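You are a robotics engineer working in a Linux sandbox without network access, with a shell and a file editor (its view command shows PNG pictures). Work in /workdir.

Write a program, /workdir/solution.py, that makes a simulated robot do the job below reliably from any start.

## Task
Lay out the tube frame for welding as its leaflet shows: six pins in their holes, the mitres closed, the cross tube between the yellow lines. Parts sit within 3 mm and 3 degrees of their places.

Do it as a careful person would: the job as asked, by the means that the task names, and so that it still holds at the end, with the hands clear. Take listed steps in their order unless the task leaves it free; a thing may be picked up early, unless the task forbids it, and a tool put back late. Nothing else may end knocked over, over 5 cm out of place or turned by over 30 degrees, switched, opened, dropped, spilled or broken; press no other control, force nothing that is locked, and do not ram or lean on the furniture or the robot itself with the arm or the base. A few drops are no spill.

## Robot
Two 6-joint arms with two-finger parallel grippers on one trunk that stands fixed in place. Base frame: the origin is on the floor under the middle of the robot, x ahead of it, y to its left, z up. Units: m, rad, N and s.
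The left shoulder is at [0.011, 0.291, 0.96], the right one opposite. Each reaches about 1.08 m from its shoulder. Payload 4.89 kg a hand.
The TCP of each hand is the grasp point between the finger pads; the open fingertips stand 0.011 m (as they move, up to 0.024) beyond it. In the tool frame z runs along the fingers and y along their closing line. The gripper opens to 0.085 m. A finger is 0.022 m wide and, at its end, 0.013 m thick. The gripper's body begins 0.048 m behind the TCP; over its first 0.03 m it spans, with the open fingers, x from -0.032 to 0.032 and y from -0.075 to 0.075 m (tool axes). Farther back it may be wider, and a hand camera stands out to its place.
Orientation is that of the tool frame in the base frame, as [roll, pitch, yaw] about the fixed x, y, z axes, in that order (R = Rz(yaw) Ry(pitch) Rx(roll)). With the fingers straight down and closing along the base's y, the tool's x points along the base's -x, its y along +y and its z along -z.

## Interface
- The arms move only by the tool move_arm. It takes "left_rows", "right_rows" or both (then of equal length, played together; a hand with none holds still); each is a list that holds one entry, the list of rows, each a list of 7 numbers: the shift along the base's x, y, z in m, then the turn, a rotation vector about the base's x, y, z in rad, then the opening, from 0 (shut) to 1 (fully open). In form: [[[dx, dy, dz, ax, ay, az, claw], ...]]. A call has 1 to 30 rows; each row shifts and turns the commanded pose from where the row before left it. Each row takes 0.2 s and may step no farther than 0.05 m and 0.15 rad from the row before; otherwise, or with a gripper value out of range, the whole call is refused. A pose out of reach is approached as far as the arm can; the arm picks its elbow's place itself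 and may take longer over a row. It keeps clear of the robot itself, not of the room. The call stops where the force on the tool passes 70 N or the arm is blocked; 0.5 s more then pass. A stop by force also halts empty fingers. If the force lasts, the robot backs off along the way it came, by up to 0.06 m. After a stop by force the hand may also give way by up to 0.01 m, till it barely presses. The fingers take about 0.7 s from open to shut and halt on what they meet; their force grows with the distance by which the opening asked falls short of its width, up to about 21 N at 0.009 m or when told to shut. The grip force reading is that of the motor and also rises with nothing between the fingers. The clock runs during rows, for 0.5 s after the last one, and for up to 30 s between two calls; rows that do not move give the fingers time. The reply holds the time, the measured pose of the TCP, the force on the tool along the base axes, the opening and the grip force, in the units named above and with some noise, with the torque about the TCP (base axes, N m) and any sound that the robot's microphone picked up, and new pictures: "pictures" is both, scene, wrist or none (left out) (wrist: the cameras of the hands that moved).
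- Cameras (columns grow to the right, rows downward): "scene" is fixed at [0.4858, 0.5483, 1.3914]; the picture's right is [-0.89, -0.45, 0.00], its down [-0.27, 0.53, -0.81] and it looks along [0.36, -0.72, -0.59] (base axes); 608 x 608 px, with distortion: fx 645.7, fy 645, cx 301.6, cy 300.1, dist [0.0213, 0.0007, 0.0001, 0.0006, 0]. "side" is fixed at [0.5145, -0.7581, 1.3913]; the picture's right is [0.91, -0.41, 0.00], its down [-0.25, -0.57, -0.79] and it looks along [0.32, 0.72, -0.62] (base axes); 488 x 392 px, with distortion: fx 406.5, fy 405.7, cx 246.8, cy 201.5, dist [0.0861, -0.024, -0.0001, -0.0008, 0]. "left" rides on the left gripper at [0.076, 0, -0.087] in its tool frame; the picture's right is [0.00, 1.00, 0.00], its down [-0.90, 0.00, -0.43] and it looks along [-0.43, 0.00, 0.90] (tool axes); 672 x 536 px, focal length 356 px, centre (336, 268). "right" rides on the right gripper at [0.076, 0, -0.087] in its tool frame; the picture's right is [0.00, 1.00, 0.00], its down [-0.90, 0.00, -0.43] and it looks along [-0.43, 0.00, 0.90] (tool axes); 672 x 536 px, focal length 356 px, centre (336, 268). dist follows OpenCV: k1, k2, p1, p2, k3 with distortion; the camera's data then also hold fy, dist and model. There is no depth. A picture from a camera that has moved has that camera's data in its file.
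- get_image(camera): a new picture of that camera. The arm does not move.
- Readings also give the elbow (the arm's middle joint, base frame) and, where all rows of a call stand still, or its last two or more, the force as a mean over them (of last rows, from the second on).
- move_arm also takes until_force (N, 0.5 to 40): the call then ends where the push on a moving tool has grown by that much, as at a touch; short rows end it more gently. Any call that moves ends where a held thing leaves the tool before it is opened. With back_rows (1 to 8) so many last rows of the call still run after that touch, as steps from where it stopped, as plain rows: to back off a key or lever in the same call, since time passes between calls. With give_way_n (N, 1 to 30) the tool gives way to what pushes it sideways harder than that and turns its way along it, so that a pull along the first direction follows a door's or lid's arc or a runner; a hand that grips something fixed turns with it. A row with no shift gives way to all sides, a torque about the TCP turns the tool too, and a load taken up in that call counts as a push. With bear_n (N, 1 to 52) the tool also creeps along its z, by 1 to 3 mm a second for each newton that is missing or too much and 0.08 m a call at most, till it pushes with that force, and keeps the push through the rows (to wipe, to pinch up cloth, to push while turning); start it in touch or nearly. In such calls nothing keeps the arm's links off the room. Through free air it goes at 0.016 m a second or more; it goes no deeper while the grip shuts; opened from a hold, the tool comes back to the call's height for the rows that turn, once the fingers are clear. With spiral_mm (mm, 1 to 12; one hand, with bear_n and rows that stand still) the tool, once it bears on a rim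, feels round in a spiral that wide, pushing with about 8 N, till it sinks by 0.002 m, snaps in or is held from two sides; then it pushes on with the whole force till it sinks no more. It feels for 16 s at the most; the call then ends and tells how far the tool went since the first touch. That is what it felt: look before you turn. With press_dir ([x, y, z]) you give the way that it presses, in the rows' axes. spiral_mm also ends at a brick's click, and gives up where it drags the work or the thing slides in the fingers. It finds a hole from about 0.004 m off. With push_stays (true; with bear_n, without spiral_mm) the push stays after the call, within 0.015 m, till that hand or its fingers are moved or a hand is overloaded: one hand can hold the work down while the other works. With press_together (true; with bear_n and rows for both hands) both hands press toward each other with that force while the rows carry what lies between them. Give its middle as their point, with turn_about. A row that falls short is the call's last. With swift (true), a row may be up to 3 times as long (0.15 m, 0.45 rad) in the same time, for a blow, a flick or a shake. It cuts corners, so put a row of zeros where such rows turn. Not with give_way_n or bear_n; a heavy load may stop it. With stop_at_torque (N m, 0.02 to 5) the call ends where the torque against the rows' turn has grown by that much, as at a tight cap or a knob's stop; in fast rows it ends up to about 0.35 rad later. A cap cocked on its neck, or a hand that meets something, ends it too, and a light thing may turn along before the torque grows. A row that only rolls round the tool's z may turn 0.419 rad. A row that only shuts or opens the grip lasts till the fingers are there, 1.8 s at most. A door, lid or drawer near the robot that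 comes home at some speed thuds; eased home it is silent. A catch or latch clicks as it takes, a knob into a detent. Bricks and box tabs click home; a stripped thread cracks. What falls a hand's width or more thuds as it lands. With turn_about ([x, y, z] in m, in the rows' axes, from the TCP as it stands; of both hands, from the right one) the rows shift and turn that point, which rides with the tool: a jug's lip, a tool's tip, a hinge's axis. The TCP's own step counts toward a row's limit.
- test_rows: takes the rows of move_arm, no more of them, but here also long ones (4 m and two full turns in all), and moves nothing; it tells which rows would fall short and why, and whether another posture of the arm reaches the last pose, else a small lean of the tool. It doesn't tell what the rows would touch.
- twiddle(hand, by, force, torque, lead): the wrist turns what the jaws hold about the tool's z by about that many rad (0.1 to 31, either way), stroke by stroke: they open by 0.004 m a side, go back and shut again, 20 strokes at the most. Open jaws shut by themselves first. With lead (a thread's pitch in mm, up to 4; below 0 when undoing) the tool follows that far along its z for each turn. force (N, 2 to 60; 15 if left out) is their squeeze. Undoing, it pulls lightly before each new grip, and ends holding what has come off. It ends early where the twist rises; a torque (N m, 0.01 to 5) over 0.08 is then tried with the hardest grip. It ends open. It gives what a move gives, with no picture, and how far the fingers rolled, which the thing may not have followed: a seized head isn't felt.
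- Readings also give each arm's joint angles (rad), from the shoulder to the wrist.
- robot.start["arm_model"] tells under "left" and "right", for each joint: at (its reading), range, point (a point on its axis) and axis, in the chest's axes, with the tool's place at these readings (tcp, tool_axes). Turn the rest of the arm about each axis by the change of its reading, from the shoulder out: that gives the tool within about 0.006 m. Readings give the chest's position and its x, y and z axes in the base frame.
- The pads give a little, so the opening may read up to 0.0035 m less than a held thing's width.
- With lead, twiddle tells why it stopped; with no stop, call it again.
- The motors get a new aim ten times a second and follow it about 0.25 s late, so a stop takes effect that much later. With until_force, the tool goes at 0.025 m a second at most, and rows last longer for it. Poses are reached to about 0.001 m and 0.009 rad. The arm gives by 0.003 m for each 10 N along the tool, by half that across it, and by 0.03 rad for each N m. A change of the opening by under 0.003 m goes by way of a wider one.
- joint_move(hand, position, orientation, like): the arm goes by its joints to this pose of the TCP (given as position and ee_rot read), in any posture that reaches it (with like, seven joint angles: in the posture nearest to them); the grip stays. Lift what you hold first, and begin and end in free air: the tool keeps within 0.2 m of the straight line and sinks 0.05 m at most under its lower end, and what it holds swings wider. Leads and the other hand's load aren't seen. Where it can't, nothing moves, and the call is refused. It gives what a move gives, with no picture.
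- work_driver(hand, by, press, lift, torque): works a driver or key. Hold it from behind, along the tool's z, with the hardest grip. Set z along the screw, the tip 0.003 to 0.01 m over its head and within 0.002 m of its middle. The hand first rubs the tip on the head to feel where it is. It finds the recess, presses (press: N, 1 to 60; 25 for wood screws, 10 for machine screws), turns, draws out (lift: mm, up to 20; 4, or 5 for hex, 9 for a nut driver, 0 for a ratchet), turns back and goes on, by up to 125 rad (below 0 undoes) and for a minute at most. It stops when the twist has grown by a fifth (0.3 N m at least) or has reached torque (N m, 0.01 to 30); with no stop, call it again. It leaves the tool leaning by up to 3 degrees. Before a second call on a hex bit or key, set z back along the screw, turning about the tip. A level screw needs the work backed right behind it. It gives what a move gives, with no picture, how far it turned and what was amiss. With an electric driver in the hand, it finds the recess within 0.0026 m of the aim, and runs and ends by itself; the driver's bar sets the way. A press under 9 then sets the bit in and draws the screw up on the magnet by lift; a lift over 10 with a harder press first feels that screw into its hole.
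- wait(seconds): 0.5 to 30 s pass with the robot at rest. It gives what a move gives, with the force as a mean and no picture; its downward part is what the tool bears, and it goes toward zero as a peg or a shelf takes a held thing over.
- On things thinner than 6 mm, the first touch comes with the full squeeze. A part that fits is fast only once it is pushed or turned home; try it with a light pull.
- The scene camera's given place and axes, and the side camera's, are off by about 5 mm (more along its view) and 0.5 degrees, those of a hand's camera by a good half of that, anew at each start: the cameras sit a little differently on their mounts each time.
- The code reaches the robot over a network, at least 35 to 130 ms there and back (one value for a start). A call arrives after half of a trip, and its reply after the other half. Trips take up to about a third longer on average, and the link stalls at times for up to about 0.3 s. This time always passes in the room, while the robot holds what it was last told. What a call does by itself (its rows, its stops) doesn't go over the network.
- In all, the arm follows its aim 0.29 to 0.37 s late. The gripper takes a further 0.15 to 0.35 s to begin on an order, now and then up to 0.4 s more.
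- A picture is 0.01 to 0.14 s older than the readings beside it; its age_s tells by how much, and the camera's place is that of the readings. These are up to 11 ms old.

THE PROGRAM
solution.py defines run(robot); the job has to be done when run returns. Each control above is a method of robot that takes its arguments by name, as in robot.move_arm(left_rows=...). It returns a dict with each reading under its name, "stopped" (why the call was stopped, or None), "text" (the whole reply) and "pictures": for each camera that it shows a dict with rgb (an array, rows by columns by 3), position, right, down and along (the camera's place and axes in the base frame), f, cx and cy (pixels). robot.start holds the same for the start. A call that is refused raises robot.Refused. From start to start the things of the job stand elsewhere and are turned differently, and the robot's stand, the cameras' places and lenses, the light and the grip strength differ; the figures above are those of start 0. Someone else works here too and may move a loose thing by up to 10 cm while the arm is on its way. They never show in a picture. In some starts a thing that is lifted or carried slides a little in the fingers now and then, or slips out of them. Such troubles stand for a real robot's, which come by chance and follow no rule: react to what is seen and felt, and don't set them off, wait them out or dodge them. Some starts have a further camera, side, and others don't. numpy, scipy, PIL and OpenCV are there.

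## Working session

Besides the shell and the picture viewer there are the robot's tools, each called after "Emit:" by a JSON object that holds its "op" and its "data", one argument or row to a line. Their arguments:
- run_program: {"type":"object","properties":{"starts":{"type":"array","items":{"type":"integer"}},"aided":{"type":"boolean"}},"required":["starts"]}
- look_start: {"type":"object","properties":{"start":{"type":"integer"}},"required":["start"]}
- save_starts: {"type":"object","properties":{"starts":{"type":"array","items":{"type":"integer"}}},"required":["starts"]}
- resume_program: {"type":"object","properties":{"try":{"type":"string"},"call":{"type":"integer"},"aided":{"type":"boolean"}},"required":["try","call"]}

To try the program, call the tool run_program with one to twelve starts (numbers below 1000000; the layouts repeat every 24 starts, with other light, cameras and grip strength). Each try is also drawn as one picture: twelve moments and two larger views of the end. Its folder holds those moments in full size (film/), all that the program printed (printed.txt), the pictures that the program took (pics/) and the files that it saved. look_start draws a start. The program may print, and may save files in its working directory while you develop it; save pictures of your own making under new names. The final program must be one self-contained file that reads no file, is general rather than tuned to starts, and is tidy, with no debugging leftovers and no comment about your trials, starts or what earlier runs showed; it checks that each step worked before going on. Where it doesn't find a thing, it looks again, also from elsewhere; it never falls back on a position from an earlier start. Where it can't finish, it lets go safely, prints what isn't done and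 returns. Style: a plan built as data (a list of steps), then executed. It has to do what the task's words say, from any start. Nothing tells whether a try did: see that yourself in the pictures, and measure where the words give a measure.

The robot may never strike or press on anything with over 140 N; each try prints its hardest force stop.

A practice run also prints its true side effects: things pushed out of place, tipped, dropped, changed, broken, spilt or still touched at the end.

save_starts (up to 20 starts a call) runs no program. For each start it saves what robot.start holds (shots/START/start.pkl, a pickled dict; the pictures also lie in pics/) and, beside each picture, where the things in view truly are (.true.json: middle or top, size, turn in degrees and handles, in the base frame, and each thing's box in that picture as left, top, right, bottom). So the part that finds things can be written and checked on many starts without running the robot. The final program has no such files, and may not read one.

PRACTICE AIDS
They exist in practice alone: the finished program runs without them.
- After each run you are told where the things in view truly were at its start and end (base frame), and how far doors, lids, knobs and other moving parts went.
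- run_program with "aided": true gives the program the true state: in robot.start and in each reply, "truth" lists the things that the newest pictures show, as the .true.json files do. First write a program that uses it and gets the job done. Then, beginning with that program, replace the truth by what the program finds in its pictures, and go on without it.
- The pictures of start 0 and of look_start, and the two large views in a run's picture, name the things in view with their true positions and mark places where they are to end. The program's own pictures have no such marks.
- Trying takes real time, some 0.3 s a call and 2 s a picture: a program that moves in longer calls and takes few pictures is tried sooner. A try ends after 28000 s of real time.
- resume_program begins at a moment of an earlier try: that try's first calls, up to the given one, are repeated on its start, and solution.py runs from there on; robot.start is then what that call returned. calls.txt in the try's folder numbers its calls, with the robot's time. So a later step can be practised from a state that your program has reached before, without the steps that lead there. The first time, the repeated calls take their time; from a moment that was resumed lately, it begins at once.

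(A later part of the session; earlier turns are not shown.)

```bash
cd /workdir; ls; wc -l src/*; cat dev/build.sh; cat src/1_head.py
```

```text
__pycache__
dev
pics
runs
shots
solution.py
src
start0
  253 src/1_head.py
  450 src/2_vision.py
  139 src/3_arm.py
  589 src/4_job.py
 1431 total
#!/bin/bash
# build.sh [final | "{'pin':0.5}" [RUN CALL]]   (RUN CALL: restore the job's state for resume_program)
cd /workdir; cat src/*.py > solution.py
if [ "$1" != final ]; then sed "s/^_DROP = {}   #DROP/_DROP = ${1:-{\}}/" dev/debug.py >> solution.py; fi
if [ -n "$2" ]; then (cd dev; python3 state.py $2 $3) >> solution.py; fi
python3 -m py_compile solution.py && wc -l solution.py; grep '^_DROP' solution.py; python3 -m pyflakes solution.py 2>/dev/null | head
"""Lay out the tube frame on the fixture plate with the right hand and its camera."""
import contextlib
import functools
import itertools

import cv2
import numpy as np
from scipy import ndimage
from scipy.optimize import least_squares, minimize
from scipy.spatial.transform import Rotation

# The leaflet's steps, in its order: (kind of part, where it goes).
PLAN = [
    ("pin", "B1"), ("pin", "E1"), ("pin", "F2"), ("pin", "A4"), ("pin", "B5"), ("pin", "E5"),
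    ("long", "row 5"), ("long", "row 1"), ("short", "column A"), ("short", "column F"),
    ("cross", "yellow lines"),
]

# Middle (x, y) and turn of each tube on the plate, whose x runs from row 1 to 5 and whose y from column F to A.
SLOTS = {
    "row 5": (0.0766, 0.0, 90), "row 1": (-0.0766, 0.0, -90),
    "column A": (0.0, 0.1000, 180), "column F": (0.0, -0.1000, 0),
    "yellow lines": (0.0, 0.0, 0),
}

# Sizes of the fixture and the parts.
PITCH, HOLE_RADIUS = 0.05, 0.008
PLATE_SIZE = np.array([0.26, 0.31, 0.042])
BLOCK_SIZE = np.array([0.32, 0.044, 0.026])
PIN_RADIUS, PIN_HEAD, PIN_SHANK, PIN_LENGTH = 0.013, 0.030, 0.022, 0.052
TUBE_SIDE, TUBE_BEVEL = 0.020, 0.0003
TUBE_LENGTH = {"long": 0.221, "short": 0.171, "cross": 0.131}
YELLOW_LINES = [((-0.13, y - 0.003, 0), (0.13, y + 0.003, 0)) for y in (-0.0125, 0.0125)]
HOLES = {column + str(row + 1): np.array([(row - 2) * PITCH, (2.5 - i) * PITCH, 0.0])
         for i, column in enumerate("ABCDEF") for row in range(5)}

# The hand, in the tool frame: its camera, a line of sight above the fingers, and boxes round what is behind them.
JAW_SPAN, JAW_PLAY, FINGER_TIP, FINGER_WIDTH, WRIST_RADIUS = 0.085, 0.012, 0.0235, 0.022, 0.055
CAMERA = np.array([[0, -0.9024, -0.4309, 0.076], [1, 0, 0, 0], [0, -0.4309, 0.9024, -0.087], [0, 0, 0, 1]])
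SIGHT = np.array([-0.36, 0.0, 0.93])
HAND_BOXES = [
    ((-0.038, -0.038, -0.170), (0.038, 0.038, -0.090)),
    ((-0.057, -0.018, -0.125), (-0.030, 0.018, -0.083)),
    ((0.060, -0.013, -0.118), (0.098, 0.013, -0.083)),
]

# Places of the hand from which to look for the plate.
LOOKOUTS = [(0.72, 0.03, 1.0), (0.68, -0.2, 1.05), (0.6, 0.15, 1.05), (0.55, 0.0, 1.1)]

# Views of the plate's holes: the point looked at, the camera's offset from it, and the hand's yaw.
CALIBRATION_VIEWS = [
    ((0.0, 0.0, 0), (-0.10, 0.0, 0.20), 180), ((0.0, -0.04, 0), (0.0, -0.015, 0.21), 90),
    ((0.0, 0.03, 0), (0.0, 0.12, 0.20), 90), ((-0.02, -0.03, 0), (0.0, -0.06, 0.21), 270),
    ((0.03, 0.06, 0), (-0.025, 0.0, 0.21), 355), ((0.0, 0.0, 0), (-0.02, 0.0, 0.32), 355),
    ((-0.06, -0.11, 0), (-0.015, 0.0, 0.21), 355),
]

# Where to search for parts: (x, y) from the plate's middle, and the camera's height.
SEARCH_SPOTS = [
    (0.0, -0.35, 0.42), (0.0, 0.0, 0.30), (0.16, -0.2, 0.30), (0.16, -0.42, 0.30), (-0.08, -0.45, 0.30),
    (-0.10, -0.15, 0.30), (0.2, 0.05, 0.30), (0.0, 0.25, 0.30), (0.0, -0.62, 0.35),
]
WORK_AREA = ((-0.08, -0.5, 0.0), (0.2, 0.15, 0.0))

# The camera's three offsets from a spot, for each metre of its height.
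STANDPOINTS = np.array([(-0.05, 0.35, 1.0), (-0.5, 0.0, 1.0), (-0.05, -0.35, 1.0)])

UP = np.array([0.0, 0.0, 1.0])
DEG = np.pi / 180


class Failed(Exception):
    """Something did not work out."""


# ---------------------------------------------------------------- geometry

def pose(place=(0, 0, 0), turn=(0, 0, 0)):
    """A 4 x 4 pose from a place and a rotation vector or matrix."""
    turn = np.asarray(turn, float)
    out = np.eye(4)
    out[:3, :3] = turn if turn.ndim == 2 else cv2.Rodrigues(turn)[0]
    out[:3, 3] = place
    return out


def inverse(frame):
    return pose(-frame[:3, :3].T @ frame[:3, 3], frame[:3, :3].T)


def apply(frame, points):
    return np.asarray(points) @ frame[:3, :3].T + frame[:3, 3]


def shifted(frame, shift):
    return pose(shift) @ frame


def turned(frame, turn):
    """A pose turned about its own origin by a rotation vector in base axes."""
    return pose(frame[:3, 3], turn) @ pose(turn=frame[:3, :3])


def unit(vector):
    return vector / (np.linalg.norm(vector) + 1e-12)


def turn_between(start, end):
    """The rotation vector, in base axes, that takes one pose's axes to another's."""
    return Rotation.from_matrix(end[:3, :3] @ start[:3, :3].T).as_rotvec()


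def swing_between(start, end):
    """The shortest rotation vector that takes one direction to another."""
    axis = np.cross(start, end)
    return unit(axis) * np.arctan2(np.linalg.norm(axis), np.dot(start, end))


def partway(start, end, share):
    """The pose this share of the way from one to another."""
    return turned(shifted(start, (end - start)[:3, 3] * share), turn_between(start, end) * share)


def heading(vector):
    return np.arctan2(vector[1], vector[0])


def attitude(yaw, lean):
    """Tool axes with the camera on the side `yaw` and the fingers leaning toward that side."""
    side = np.array([np.cos(yaw), np.sin(yaw), 0.0])
    x = side * np.cos(lean) + UP * np.sin(lean)
    z = side * np.sin(lean) - UP * np.cos(lean)
    return np.column_stack([x, np.cross(z, x), z])


def ring(count):
    angles = np.arange(count) * 2 * np.pi / count
    return np.column_stack([np.cos(angles), np.sin(angles), np.zeros(count)])


def level_grid(low, high, level, step):
    xs, ys = np.arange(low[0], high[0], step), np.arange(low[1], high[1], step)
    return np.stack(np.broadcast_arrays(xs[:, None], ys[None, :], level), -1)


def gripper_boxes(opening):
    """The gripper as boxes (low corner, high corner) in the tool frame."""
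    half = opening / 2
    tip = 0.024 - 0.013 * (opening / JAW_SPAN) ** 2.5
    one_side = [
        ((-0.011, half, tip - 0.041), (0.011, half + 0.013, tip)),
        ((-0.014, half + 0.002, tip - 0.058), (0.014, half + 0.033, tip - 0.041)),
        ((-0.020, min(half, 0.010) + 0.3 * max(half - 0.010, 0), -0.070), (0.020, half + 0.016, tip - 0.036)),
        ((-0.015, 0.045, -0.095), (0.015, 0.075, tip - 0.059)),
    ]
    other_side = [((lo[0], -hi[1], lo[2]), (hi[0], -lo[1], hi[2])) for lo, hi in one_side]
    palm = ((-0.018, -0.030, -0.090), (0.018, 0.030, -0.048))
    return np.array(one_side + other_side + [palm])


def box_points(box, counts=(2, 2, 2)):
    axes = [np.linspace(lo, hi, n) for lo, hi, n in zip(box[0], box[1], counts)]
    return np.stack(np.meshgrid(*axes), -1).reshape(-1, 3)


@functools.lru_cache(maxsize=None)
def hand_points(opening):
    """Points all over the hand, its camera and the wrist, in the tool frame."""
    boxes = np.vstack([gripper_boxes(opening), HAND_BOXES])
    return np.vstack([box_points(box, np.clip(np.ceil((box[1] - box[0]) / 0.008), 3, 8).astype(int)) for box in boxes])


def clearance(points, boxes):
    """How far each point stays from the boxes, which are given as (pose of the middle, half the size)."""
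    gaps = np.full(len(points), np.inf)
    for frame, half in boxes:
        outside = np.abs(apply(inverse(frame), points)) - half
        gaps = np.minimum(gaps, np.linalg.norm(outside.clip(0), axis=1) + outside.max(1).clip(None, 0))
    return gaps


class Part:
    """A pin (origin on its top, z up its axis) or a tube (origin in its middle, x along it, long side at -y)."""

    def __init__(self, kind, frame, score=0.0):
        self.kind, self.frame, self.score = kind, frame, score

    def at(self, frame):
        return Part(self.kind, frame, self.score)

    @property
    def place(self):
        return self.frame[:3, 3]

    @property
    def width(self):
        return 2 * PIN_RADIUS if self.kind == "pin" else TUBE_SIDE

    @property
    def level(self):
        """Whether its z points straight up."""
        return self.frame[2, 2] > 0.99999

    @property
    def roll(self):
        """The quarter turns about a tube's length that bring its z to the face that lies uppermost."""
        return 0 if self.kind == "pin" else round(np.arctan2(-self.frame[2, 1], self.frame[2, 2]) / (90 * DEG))

    @property
    def boxes(self):
        """The boxes round it, each as (pose of its middle, half its size)."""
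        if self.kind != "pin":
            return [(self.frame, np.array([TUBE_LENGTH[self.kind], TUBE_SIDE, TUBE_SIDE]) / 2)]
        return [(self.frame @ pose(-UP * (top + length / 2)), np.array([radius, radius, length / 2]))
                for top, length, radius in ((0, PIN_HEAD, PIN_RADIUS), (PIN_HEAD, PIN_SHANK, HOLE_RADIUS))]

    @property
    def corners(self):
        """Points whose hull is the part."""
        if self.kind == "pin":
            rims = ((PIN_RADIUS, 0.001), (PIN_RADIUS, PIN_HEAD), (HOLE_RADIUS, PIN_LENGTH - 0.001))
            return apply(self.frame, np.vstack([ring(16) * radius - UP * depth for radius, depth in rims]))
        points = box_points(np.outer([-1, 1], self.boxes[0][1]))
        if self.kind != "cross":
            points[:, 0] -= np.sign(points[:, 0]) * (points[:, 1] + TUBE_SIDE / 2)
        return apply(self.frame, points)

    @property
    def bottom(self):
        return self.corners[:, 2].min()

    @property
    def spine(self):
        """Points along its middle line, short of the ends."""
        if self.kind == "pin":
            return apply(self.frame, -np.outer(np.linspace(0.006, PIN_LENGTH - 0.008, 9), UP))
        half = TUBE_LENGTH[self.kind] / 2 - (0.012 if self.kind == "cross" else 0.024)
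        return apply(self.frame, np.outer(np.linspace(-half, half, 41), [1, 0, 0]))

    def overlaps(self, other):
        """Whether the two would take up the same room."""
        return np.linalg.norm(self.spine[:, None] - other.spine, axis=-1).min() < 0.015

    def covers(self, other):
        """Whether it keeps the other from going straight up or coming straight down."""
        apart = self.spine[:, None] - other.spine
        return ((np.linalg.norm(apart[..., :2], axis=-1) < 0.017) & (apart[..., 2] > -0.008)).any()


def rolled(quarters):
    """Quarter turns about x."""
    return pose(turn=(quarters * 90 * DEG, 0, 0))
```

```bash
cd /workdir; cat src/2_vision.py
```

```text
# ---------------------------------------------------------------- vision

class View:
    """A picture from the hand at `tool`. `fix` corrects the camera's place, axes, focal length and centre."""

    def __init__(self, picture, tool, opening, fix):
        self.picture, self.tool, self.opening = picture, tool, opening
        self.rgb = picture["rgb"].astype(np.float32)
        self.correct(fix)
        self.open = np.ones(self.rgb.shape[:2], np.float32)
        for box in gripper_boxes(opening):
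            corners = self.pixels(apply(tool, box_points(box)))
            cv2.fillConvexPoly(self.open, cv2.convexHull(corners.round().astype(np.int32)), 0)
        self.open = cv2.erode(self.open, np.ones((5, 5)), borderValue=0)
        self.tone = np.sqrt(self.rgb + 8)
        soft = cv2.GaussianBlur(self.tone, (0, 0), 1.0)
        self.slopes = [cv2.Sobel(soft, -1, dx, 1 - dx, scale=1 / 8) for dx in (1, 0)]

    def brass(self):
        return ndimage.binary_fill_holes(is_brass(cv2.GaussianBlur(self.rgb, (0, 0), 0.7))) * self.open

    def scale(self, point):
        """Pixels to the metre at a point."""
        return self.focal / max((point - self.eye) @ self.frame[:3, 2], 0.05)

    def correct(self, fix):
        self.frame = self.tool @ CAMERA @ pose(fix[:3], fix[3:6])
        self.eye = self.frame[:3, 3]
        self.focal = self.picture["f"] * (1 + fix[6])
        self.centre = np.array([self.picture["cx"], self.picture["cy"]]) + fix[7:9]
        return self

    def pixels(self, points):
        local = (points - self.eye) @ self.frame[:3, :3]
        return local[..., :2] / np.maximum(local[..., 2:], 1e-3) * self.focal + self.centre

    def points(self, pixels, level):
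        """Where the rays of these pixels meet the given height."""
        flat = (np.asarray(pixels, float) - self.centre) / self.focal
        rays = np.concatenate([flat, np.ones_like(flat[..., :1])], -1) @ self.frame[:3, :3].T
        return self.eye + rays * (level - self.eye[2]) / np.minimum(rays[..., 2:], -0.05)

    @staticmethod
    def read(image, pixels, mode=cv2.INTER_LINEAR):
        grid = pixels.reshape(-1, pixels.shape[-2], 2).astype(np.float32)
        return cv2.remap(image, grid, None, mode).reshape(pixels.shape[:-1] + image.shape[2:])

    def colours(self, points):
        return self.read(self.rgb, self.pixels(points), cv2.INTER_CUBIC)

    def sees(self, points):
        return self.read(self.open, self.pixels(points)) > 0.99

    def across(self, points, tangents):
        """The pixels of edge points, and the edges' unit normals in the picture."""
        pixels = self.pixels(points)
        along = self.pixels(points + 1e-4 * tangents) - pixels
        along /= np.linalg.norm(along, axis=-1, keepdims=True) + 1e-12
        return pixels, along[..., ::-1] * [1, -1]

    def edge_strength(self, points, tangents):
        """From 0 to 1: how clearly an edge runs through each point along its tangent."""
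        pixels, normals = self.across(points, tangents)
        gx, gy = (self.read(slope, pixels) for slope in self.slopes)
        step = np.linalg.norm(gx * normals[..., :1] + gy * normals[..., 1:], axis=-1)
        askew = np.linalg.norm(gx * normals[..., 1:] - gy * normals[..., :1], axis=-1)
        step = np.maximum(step - askew, 0)
        return step / (step + 0.25)


def is_brass(rgb):
    red, green, blue = np.moveaxis(rgb, -1, 0)
    return np.minimum(red, green) - blue > 0.2 * np.maximum(red, green) + 5


def is_steel(rgb):
    return (rgb[..., 1] < 1.09 * rgb[..., 0] + 3) & (rgb.max(-1) > 45) & ~is_brass(rgb)


def peak(values):
    """The place of each row's highest value, finer than a whole step, and that value."""
    rows = np.arange(len(values))
    index = values[:, 1:-1].argmax(1) + 1
    before, top, after = (values[rows, index + k] for k in (-1, 0, 1))
    shift = 0.5 * (before - after) / np.minimum(before - 2 * top + after, -1e-9)
    return index + np.clip(shift, -1, 1), np.where(top >= np.maximum(before, after), top, 0)


def fit_circle(view, frame, radius, reach, sign):
    """The circle near `frame`'s origin, in its plane, at which the red rises (sign 1) or falls outward.

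    Gives its middle, its radius and the share of its rim that was found, or None."""
    spokes, step = ring(36), 1e-4
    radii = radius + np.arange(-reach, reach, step)
    points = apply(frame, spokes[:, None] * radii[:, None])
    slope = sign * ndimage.gaussian_filter1d(view.colours(points)[..., 0], 3, axis=1, order=1)
    index, height = peak(slope)
    rim = spokes * (radii[0] + index * step)[:, None]
    seen = view.sees(apply(frame, rim))
    rim = rim[(height > 0.25) & seen, :2]
    if len(rim) < 14:
        return None
    fit = least_squares(lambda x: np.linalg.norm(rim - x[:2], axis=1) - x[2], [0, 0, radius],
                        loss="cauchy", f_scale=2e-4, x_scale=1e-3)
    return apply(frame, [fit.x[0], fit.x[1], 0]), fit.x[2], (np.abs(fit.fun) < 4e-4).sum() / max(seen.sum(), 28)


# ---- the plate

def find_plate(view):
    """The plate's pose (origin in the middle of its top) from its grid of holes, or None."""
    step, holes = 0.002, np.array(list(HOLES.values()))
    best, best_score = None, 0.42
    for level in np.arange(0.72, 0.85, 0.01):
        grid = level_grid((0.4, -0.7), (1.2, 0.7), level, step)
        red = np.log(view.colours(grid)[..., 0].clip(0) + 12)
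        around = cv2.morphologyEx(red, cv2.MORPH_CLOSE, np.ones((13, 13)))
        dark = cv2.GaussianBlur(np.minimum(around - red, 1.0), (0, 0), 1.5)
        dark -= cv2.GaussianBlur(dark, (0, 0), 8)
        padded = np.pad(dark, 90)
        for yaw in np.arange(-45, 45, 2) * DEG:
            cells = (apply(pose(turn=UP * yaw), holes)[:, :2] / step).round().astype(int) + 90
            score = sum(padded[i:i + dark.shape[0], j:j + dark.shape[1]] for i, j in cells) / len(cells)
            if score.max() > best_score:
                best_score = score.max()
                best = pose(grid[np.unravel_index(score.argmax(), score.shape)], UP * yaw)
    return best


def open_hole(view, frame, reach):
    """The middle of the plate's hole near `frame`, or None if its rim does not show clearly."""
    found = fit_circle(view, frame, HOLE_RADIUS, reach, 1)
    return found[0] if found and found[2] > 0.8 and abs(found[1] - HOLE_RADIUS) < 7e-4 else None


def hole_pixels(view, plate, reach):
    """The holes whose rims show clearly: their places on the plate and in the picture."""
    shifts = level_grid((-0.016, -0.016), (0.016, 0.016), 0, 0.0005).reshape(-1, 1, 3)
    insides = np.vstack([hole + ring(8) * 0.9 * HOLE_RADIUS for hole in HOLES.values()])
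    plate = shifted(plate, shifts[view.colours(apply(plate, insides) + shifts)[..., 0].sum(1).argmin(), 0])
    places, pixels = [], []
    for hole in HOLES.values():
        middle = open_hole(view, plate @ pose(hole), reach)
        if middle is not None:
            places.append(hole)
            pixels.append(view.pixels(middle))
    return np.reshape(places, (-1, 3)), np.reshape(pixels, (-1, 2))


def calibrate(views, plate):
    """Fit the plate's pose and the hand camera's correction to the holes in several views.

    Gives both, and whether every view agrees with them."""
    fix, spread = np.zeros(9), np.array([0.004] * 3 + [0.006] * 3 + [0.006, 1.5, 1.5])

    def misses(x):
        return [(view.correct(x[4:]).pixels(apply(pose(x[:3], UP * x[3]), places)) - pixels).ravel()
                for view, (places, pixels) in zip(views, seen)]

    for reach in (0.006, 0.004, 0.002):
        seen = [hole_pixels(view.correct(fix), plate, reach) for view in views]
        x = least_squares(lambda x: np.concatenate(misses(x) + [0.4 * x[4:] / spread]),
                          np.r_[plate[:3, 3], heading(plate[:, 0]), fix], loss="soft_l1", f_scale=0.3, x_scale="jac").x
        plate, fix = pose(x[:3], UP * x[3]), x[4:]
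    return plate, fix, all(len(row) >= 12 and np.median(np.abs(row)) < 0.7 for row in misses(x))


# ---- pins

def fit_top(view, frame):
    """The pin whose round top is near `frame`, or None."""
    for reach in (0.006, 0.003):
        found = fit_circle(view, frame, PIN_RADIUS - 0.001, reach, -1)
        if found is None:
            return None
        middle, radius, share = found
        frame = pose(middle, frame[:3, :3])
    rim = apply(frame, ring(24)[:, None] * np.array([0.010, 0.0115, 0.0125])[:, None])
    brass = is_brass(view.colours(rim)).any(1).mean()
    return Part("pin", frame, share) if share > 0.45 and brass > 0.3 and 0.0105 < radius < 0.0139 else None


def fit_upright_pin(views, frame):
    """The upright pin near `frame` on which the views agree, or None."""
    pins = [pin for pin in (fit_top(view, frame) for view in views) if pin]
    if len(pins) < min(len(views), 2):
        return None
    places = np.array([pin.place for pin in pins])
    middle = np.median(places, 0)
    agreed = np.linalg.norm(places - middle, axis=1) < 0.002
    return Part("pin", pose(middle), agreed.mean()) if agreed.sum() >= min(len(views), 2) else None


def find_upright_pins(views, level):
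    """The upright pins with their tops at this height."""
    pins = []
    for view in views:
        scale = view.focal / (view.eye[2] - level)
        bright = cv2.GaussianBlur(view.rgb[..., 0] * view.brass, (0, 0), 0.007 * scale)
        tops = (bright == ndimage.maximum_filter(bright, int(0.025 * scale))) & (bright > 50)
        guesses = [fit_top(view, pose(view.points([column, row], level))) for row, column in np.argwhere(tops)]
        pins += [fit_upright_pin(views, guess.frame) for guess in guesses if guess]
    return [pin for pin in pins if pin]


def still_stands(views, pin):
    """Whether the views show brass where an upright pin's head should be."""
    points = apply(pin.frame, np.vstack([ring(12) * 0.008 - UP * depth for depth in (0.002, 0.015)]))
    seen = sum(view.sees(points).sum() for view in views)
    return sum(view.read(view.brass, view.pixels(points)).sum() for view in views) > 0.5 * seen


def fill_hull(canvas, pixels, value):
    cv2.fillConvexPoly(canvas, cv2.convexHull((pixels * 16).astype(np.int32)), value, shift=4)


def pin_outline(size, pixels):
    """A square mask of a pin, from the pixels of its corners."""
    top, shoulder, tip = pixels.reshape(3, -1, 2)
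    neck = shoulder.mean(0) + (shoulder - shoulder.mean(0)) * HOLE_RADIUS / PIN_RADIUS
    canvas = np.zeros((size, size), np.uint8)
    for rims in ((top, shoulder), (neck, tip)):
        fill_hull(canvas, np.vstack(rims), 1)
    return canvas


def outline_matcher(views, near, yellows):
    """A function that tells, from 0 to 1, how well a pin's outline matches the brass near a place.

    `yellows` holds the corners of other things of that colour, which are left out of account."""
    size, windows = 160, []
    for view in views:
        zoom = size / (0.1 * view.scale(near))
        corner = view.pixels(near) - size / 2 / zoom
        grid = corner + np.stack(np.meshgrid(np.arange(size), np.arange(size)), -1) / zoom
        free = (view.read(view.open, grid) > 0.5).astype(np.uint8)
        brass = view.read(view.brass, grid)
        brass = cv2.morphologyEx(brass, cv2.MORPH_CLOSE, cv2.getStructuringElement(cv2.MORPH_ELLIPSE, (9, 9)))
        for corners in yellows:
            fill_hull(free, (view.pixels(corners) - corner) * zoom, 0)
        windows.append((view, corner, zoom, free, brass * free))

    def match(pin):
        both = either = 1e-6
        for view, corner, zoom, free, brass in windows:
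            inside = pin_outline(size, (view.pixels(pin.corners) - corner) * zoom) & free
            shared = brass[inside > 0].sum()
            both, either = both + shared, either + inside.sum() + brass.sum() - shared
        return both / either

    return match


def fit_fallen_pin(views, pin, yellows, flat):
    """A pin in any attitude near where it was thought to be, or None. With `flat` its height and tilt are kept."""
    head = pin.boxes[0][0]
    match = outline_matcher(views, head[:3, 3] - 0.005 * head[:3, 2], yellows)
    moves = np.eye(6)[[0, 1, 5]]
    if not flat:
        moves = np.vstack([moves, np.eye(6)[2], np.r_[0, 0, 0, unit(np.cross(UP, head[:3, 2]))]])

    def moved(x):
        change = x @ moves * np.repeat([0.003, 0.15], 3)
        return pin.at(turned(shifted(head, change[:3]), change[3:]) @ pose(UP * PIN_HEAD / 2))

    x = np.zeros(len(moves))
    for size in (1, -0.4):
        simplex = x + size * np.eye(len(x) + 1, len(x), -1)
        x = minimize(lambda x: -match(moved(x)), x, method="Nelder-Mead",
                     options={"initial_simplex": simplex, "xatol": 0.03, "fatol": 1e-3}).x
    found = Part("pin", moved(x).frame, match(moved(x)))
    return found if found.score > 0.68 else None


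def find_fallen_pins(views, spot, bench, yellows):
    """The pins that lie or stand in any way within 0.3 m of a spot and show whole in two views at least."""
    levels = bench + np.arange(0.01, 0.11, 0.005)
    grid = np.stack([level_grid(spot - 0.3, spot + 0.3, level, 0.005) for level in levels])
    brass = np.sort([view.read(cv2.GaussianBlur(view.brass, (0, 0), 0.007 * view.scale(spot)), view.pixels(grid))
                     for view in views], 0)
    brass = 0.8 * brass[-2] + 0.2 * brass[0]
    pins = []
    for place in grid[(brass == ndimage.maximum_filter(brass, 7)) & (brass > 0.5)]:
        if any(np.ptp(corners[:, 2]) > 0 and np.linalg.norm(place - corners.mean(0)) < 0.022 for corners in yellows):
            continue
        match = outline_matcher(views, place, yellows)
        guesses = [Part("pin", pose(place, attitude(yaw * DEG, lean * DEG)) @ pose(UP * 0.021))
                   for lean in (3, 30, 60, 90, 120, 150, 177) for yaw in range(0, 360, 20)]
        guesses = sorted(guesses, key=match)[-2:]
        guesses += [pin.at(pin.frame @ pose(-UP * PIN_LENGTH, (np.pi, 0, 0))) for pin in guesses]
        fitted = filter(None, (fit_fallen_pin(views, guess, yellows, flat=False) for guess in guesses))
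        pins += sorted(fitted, key=lambda pin: pin.score)[-1:]
    return [pin for pin in pins if sum(view.sees(pin.corners).mean() > 0.9 for view in views) > 1]


# ---- tubes

@functools.lru_cache(maxsize=None)
def tube_outline(kind, roll, spacing):
    """Points round a tube's uppermost face, the same points on the face underneath, their tangents,
    and the number of their edge (0 and 2: the sides; 1 and 3: the ends), all in the tube's frame."""
    half, slant = TUBE_SIDE / 2 - TUBE_BEVEL, 0 if kind == "cross" else 1
    middle = TUBE_LENGTH[kind] / 2 - slant * TUBE_SIDE / 2 - 1.6 * TUBE_BEVEL * np.hypot(1, slant)
    faces = []
    for z in (TUBE_SIDE / 2, -TUBE_SIDE / 2):
        corners = apply(rolled(roll), [(-1, -half, z), (1, -half, z), (1, half, z), (-1, half, z)])
        corners[:, 0] *= middle - slant * corners[:, 1]
        faces.append(corners)
    starts, ways = np.array(faces), np.roll(faces, -1, 1) - faces
    lengths = np.linalg.norm(ways[0], axis=1)
    steps = [np.linspace(0.003, length - 0.003, max(int(length / spacing), 8)) / length for length in lengths]
    edges = np.concatenate([np.full(len(shares), edge) for edge, shares in enumerate(steps)])
    top, foot = starts[:, edges] + np.concatenate(steps)[:, None] * ways[:, edges]
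    return top, foot, (ways[0] / lengths[:, None])[edges], edges


def tube_edges(views, tube, shifts):
    """For each shift of a tube: how clearly each of its four edges shows (nan if hidden),
    and how much of its top looks like plain steel."""
    top, foot, tangents, edges = tube_outline(tube.kind, tube.roll, 0.010)
    middle = (top[edges == 0] + top[edges == 2][::-1][:1]) / 2
    middle[:, 0] = 0.8 * top[edges == 0, 0]
    top, foot, middle = (apply(tube.frame, points) + shifts[:, None] for points in (top, foot, middle))
    tangents = tangents @ tube.frame[:3, :3].T
    outward = np.cross(tangents, (tube.frame @ rolled(tube.roll))[:3, 2])
    groups = np.eye(4)[edges]
    sums, counts, steel, looked = 0, 0, 0, 1e-6
    for view in views:
        upper, lower = view.edge_strength(top, tangents), view.edge_strength(foot, tangents)
        facing = (outward * (view.eye - top)).sum(-1) > 0
        strength = np.where(facing, 0.65 * np.maximum(upper, lower) + 0.35 * np.minimum(upper, lower), upper)
        seen = view.sees(top)
        sums, counts = sums + (strength * seen) @ groups, counts + seen @ groups
        colour, seen = view.colours(middle), view.sees(middle)
        plain = is_steel(colour) * (1 - view.edge_strength(middle, tube.frame[:3, 0]) ** 2)
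        steel, looked = steel + (plain * seen).sum(1), looked + seen.sum(1)
    needed = np.where([1, 0, 1, 0], groups.sum(0) * (len(views) > 1), 0) + 4
    return np.where(counts >= needed, sums / np.maximum(counts, 1), np.nan), steel / looked


def tube_score(views, tube, shifts=np.zeros((1, 3)), ends="both"):
    """From 0 to 1: how well a tube matches at each shift. Of its `ends`, "both", those "in sight" or "none" count."""
    edges, steel = tube_edges(views, tube, shifts)
    enough = np.isfinite(edges if ends == "both" else edges[:, ::2]).all(1)
    edges = np.where(enough[:, None], edges[:, ::2] if ends == "none" else edges, 0)
    return steel * (np.nanmean(edges, 1) + np.nanmin(edges, 1)) / 2


def fit_tube(views, tube, free, reaches=(4, 2.5, 1.5), ends="in sight"):
    """Fit the edges of a tube's uppermost face, looking so many pixels aside in each round.

    `free` lists which of the shifts (0 to 2) and turns (3 to 5) in that face's axes may change."""
    points, _, tangents, edges = tube_outline(tube.kind, tube.roll, 0.004)
    frame, free, roll = tube.frame, list(free), rolled(tube.roll)

    def moved(x):
        change = np.zeros(6)
        change[free] = x
        return frame @ roll @ pose(change[:3], change[3:]) @ roll.T

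    for reach in reaches:
        steps, found = np.arange(-reach - 1, reach + 1.01, 0.25), []
        for view in views:
            pixels, normals = view.across(apply(frame, points), tangents @ frame[:3, :3].T)
            profile = view.read(view.rgb, pixels[:, None] + steps[:, None] * normals[:, None], cv2.INTER_CUBIC)
            slope = np.linalg.norm(ndimage.gaussian_filter1d(profile, 2.5, axis=1, order=1), axis=-1)
            index, height = peak(slope * np.exp(-0.5 * (steps / (1.5 * reach)) ** 2))
            good = (height > 0.6) & view.sees(apply(frame, points))
            edge = pixels + (steps[0] + 0.25 * index)[:, None] * normals
            found.append((view, good, edge[good], normals[good]))

        def misses(x):
            there = apply(moved(x), points)
            rows = [((view.pixels(there[good]) - edge) * normals).sum(1) * np.where(edges[good] % 2, 1.5, 1)
                    for view, good, edge, normals in found]
            return np.concatenate(rows + [x * 20])

        frame = moved(least_squares(misses, np.zeros(len(free)), loss="cauchy", f_scale=reach / 3, x_scale=1e-3).x)
    return Part(tube.kind, frame, tube_score(views, tube.at(frame), ends=ends)[0])


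def straight_edges(view):
    """The ends, in pixels, of the long straight edges in a view."""
    detector = cv2.createLineSegmentDetector()
    found = [detector.detect(image.clip(0, 255).astype(np.uint8))[0]
             for image in (view.rgb[..., 0], 128 + 3 * (view.rgb[..., 0] - view.rgb[..., 1]))]
    lines = np.vstack([lines.reshape(-1, 2, 2) for lines in found if lines is not None] or [np.zeros((0, 2, 2))])
    lines = lines[np.linalg.norm(lines[:, 1] - lines[:, 0], axis=1) > 28]
    return [line for line in lines if view.read(view.open, line.mean(0)[None]).min() > 0.99]


def level_lines(views, level):
    """The straight edges of the views, taken to lie at one height."""
    return [view.points(line, level) for view in views for line in straight_edges(view)]


def sloping_lines(views, levels):
    """The straight edges of the views, with their ends at the heights at which the other views show them too."""
    shares, lines = np.linspace(0.05, 0.95, 8)[:, None], []
    for view in views:
        for line in straight_edges(view):
            ends = np.array([view.points(line, level) for level in levels])
            starts, ways = ends[:, None, None, 0], ends[None, :, None, 1] - ends[:, None, None, 0]
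            points = starts + shares * ways
            others = [other for other in views if other is not view]
            strength = sum(other.edge_strength(points, 10 * ways).sum(-1) for other in others)
            strength /= np.maximum(sum(other.sees(points).sum(-1) for other in others), len(shares))
            strength *= np.abs(ways[..., 0, 2]) < 0.6 * np.linalg.norm(ways[..., 0, :], axis=-1)
            tops = np.argwhere((strength == ndimage.maximum_filter(strength, 5)) & (strength > 0.55))
            lines += [(ends[i, 0], ends[j, 1]) for i, j in sorted(tops, key=lambda top: strength[tuple(top)])[-4:]]
    return lines


def strips(views, lines, known):
    """The likeliest poses for a piece of a further tube that has one of these lines as an upper edge."""
    pieces = []
    for start, end in lines:
        along = unit(end - start)
        across = unit(np.cross(UP, along))
        axes = np.column_stack([along, across, np.cross(along, across)])
        for side in (-1, 1):
            piece = Part("cross", pose((start + end) / 2, axes) @ pose(np.array([0, side, -1]) * TUBE_SIDE / 2))
            middle = apply(piece.frame, np.outer([-1, 0, 1], [0.01, 0, 0]) + UP * TUBE_SIDE / 2)
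            if any(is_steel(view.colours(middle)).all() for view in views):
                piece.score = tube_score(views, piece, np.outer([-0.04, 0, 0.04], along), ends="none").max()
                pieces.append(piece)
    best = []
    for piece in sorted(pieces, key=lambda piece: -piece.score):
        ends = apply(piece.frame, [(-0.03, 0, 0), (0.03, 0, 0)])
        repeats = any(np.abs(apply(inverse(other.frame), ends)[:, 1:]).max() < 0.003
                      and np.linalg.norm(other.place - piece.place) < 0.12 for other in best + known)
        if piece.score > 0.45 and not repeats and len(best) < 40:
            best.append(piece)
    return best


def find_tubes(views, pieces, kinds, free):
    """The tubes of these kinds that run through the pieces, with any face uppermost."""
    slides, guesses = np.arange(-0.11, 0.11, 0.0015), []
    for piece, kind in itertools.product(pieces, kinds):
        shifts = np.outer(slides, piece.frame[:3, 0])
        for roll in (0, 2, 1, -1) if kind != "cross" else (0,):
            tube = Part(kind, piece.frame @ (pose(turn=UP * np.pi) if roll == 2 else rolled(-roll)))
            score = tube_score(views, tube, shifts)
            guesses.append(Part(kind, shifted(tube.frame, shifts[score.argmax()]), score.max()))
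    guesses = sorted(guesses, key=lambda tube: -tube.score)[:20]
    tubes = [fit_tube(views, guess, free, ends="both") for guess in guesses if guess.score > 0.35]
    return [tube for tube in tubes if tube.score > 0.58]
```

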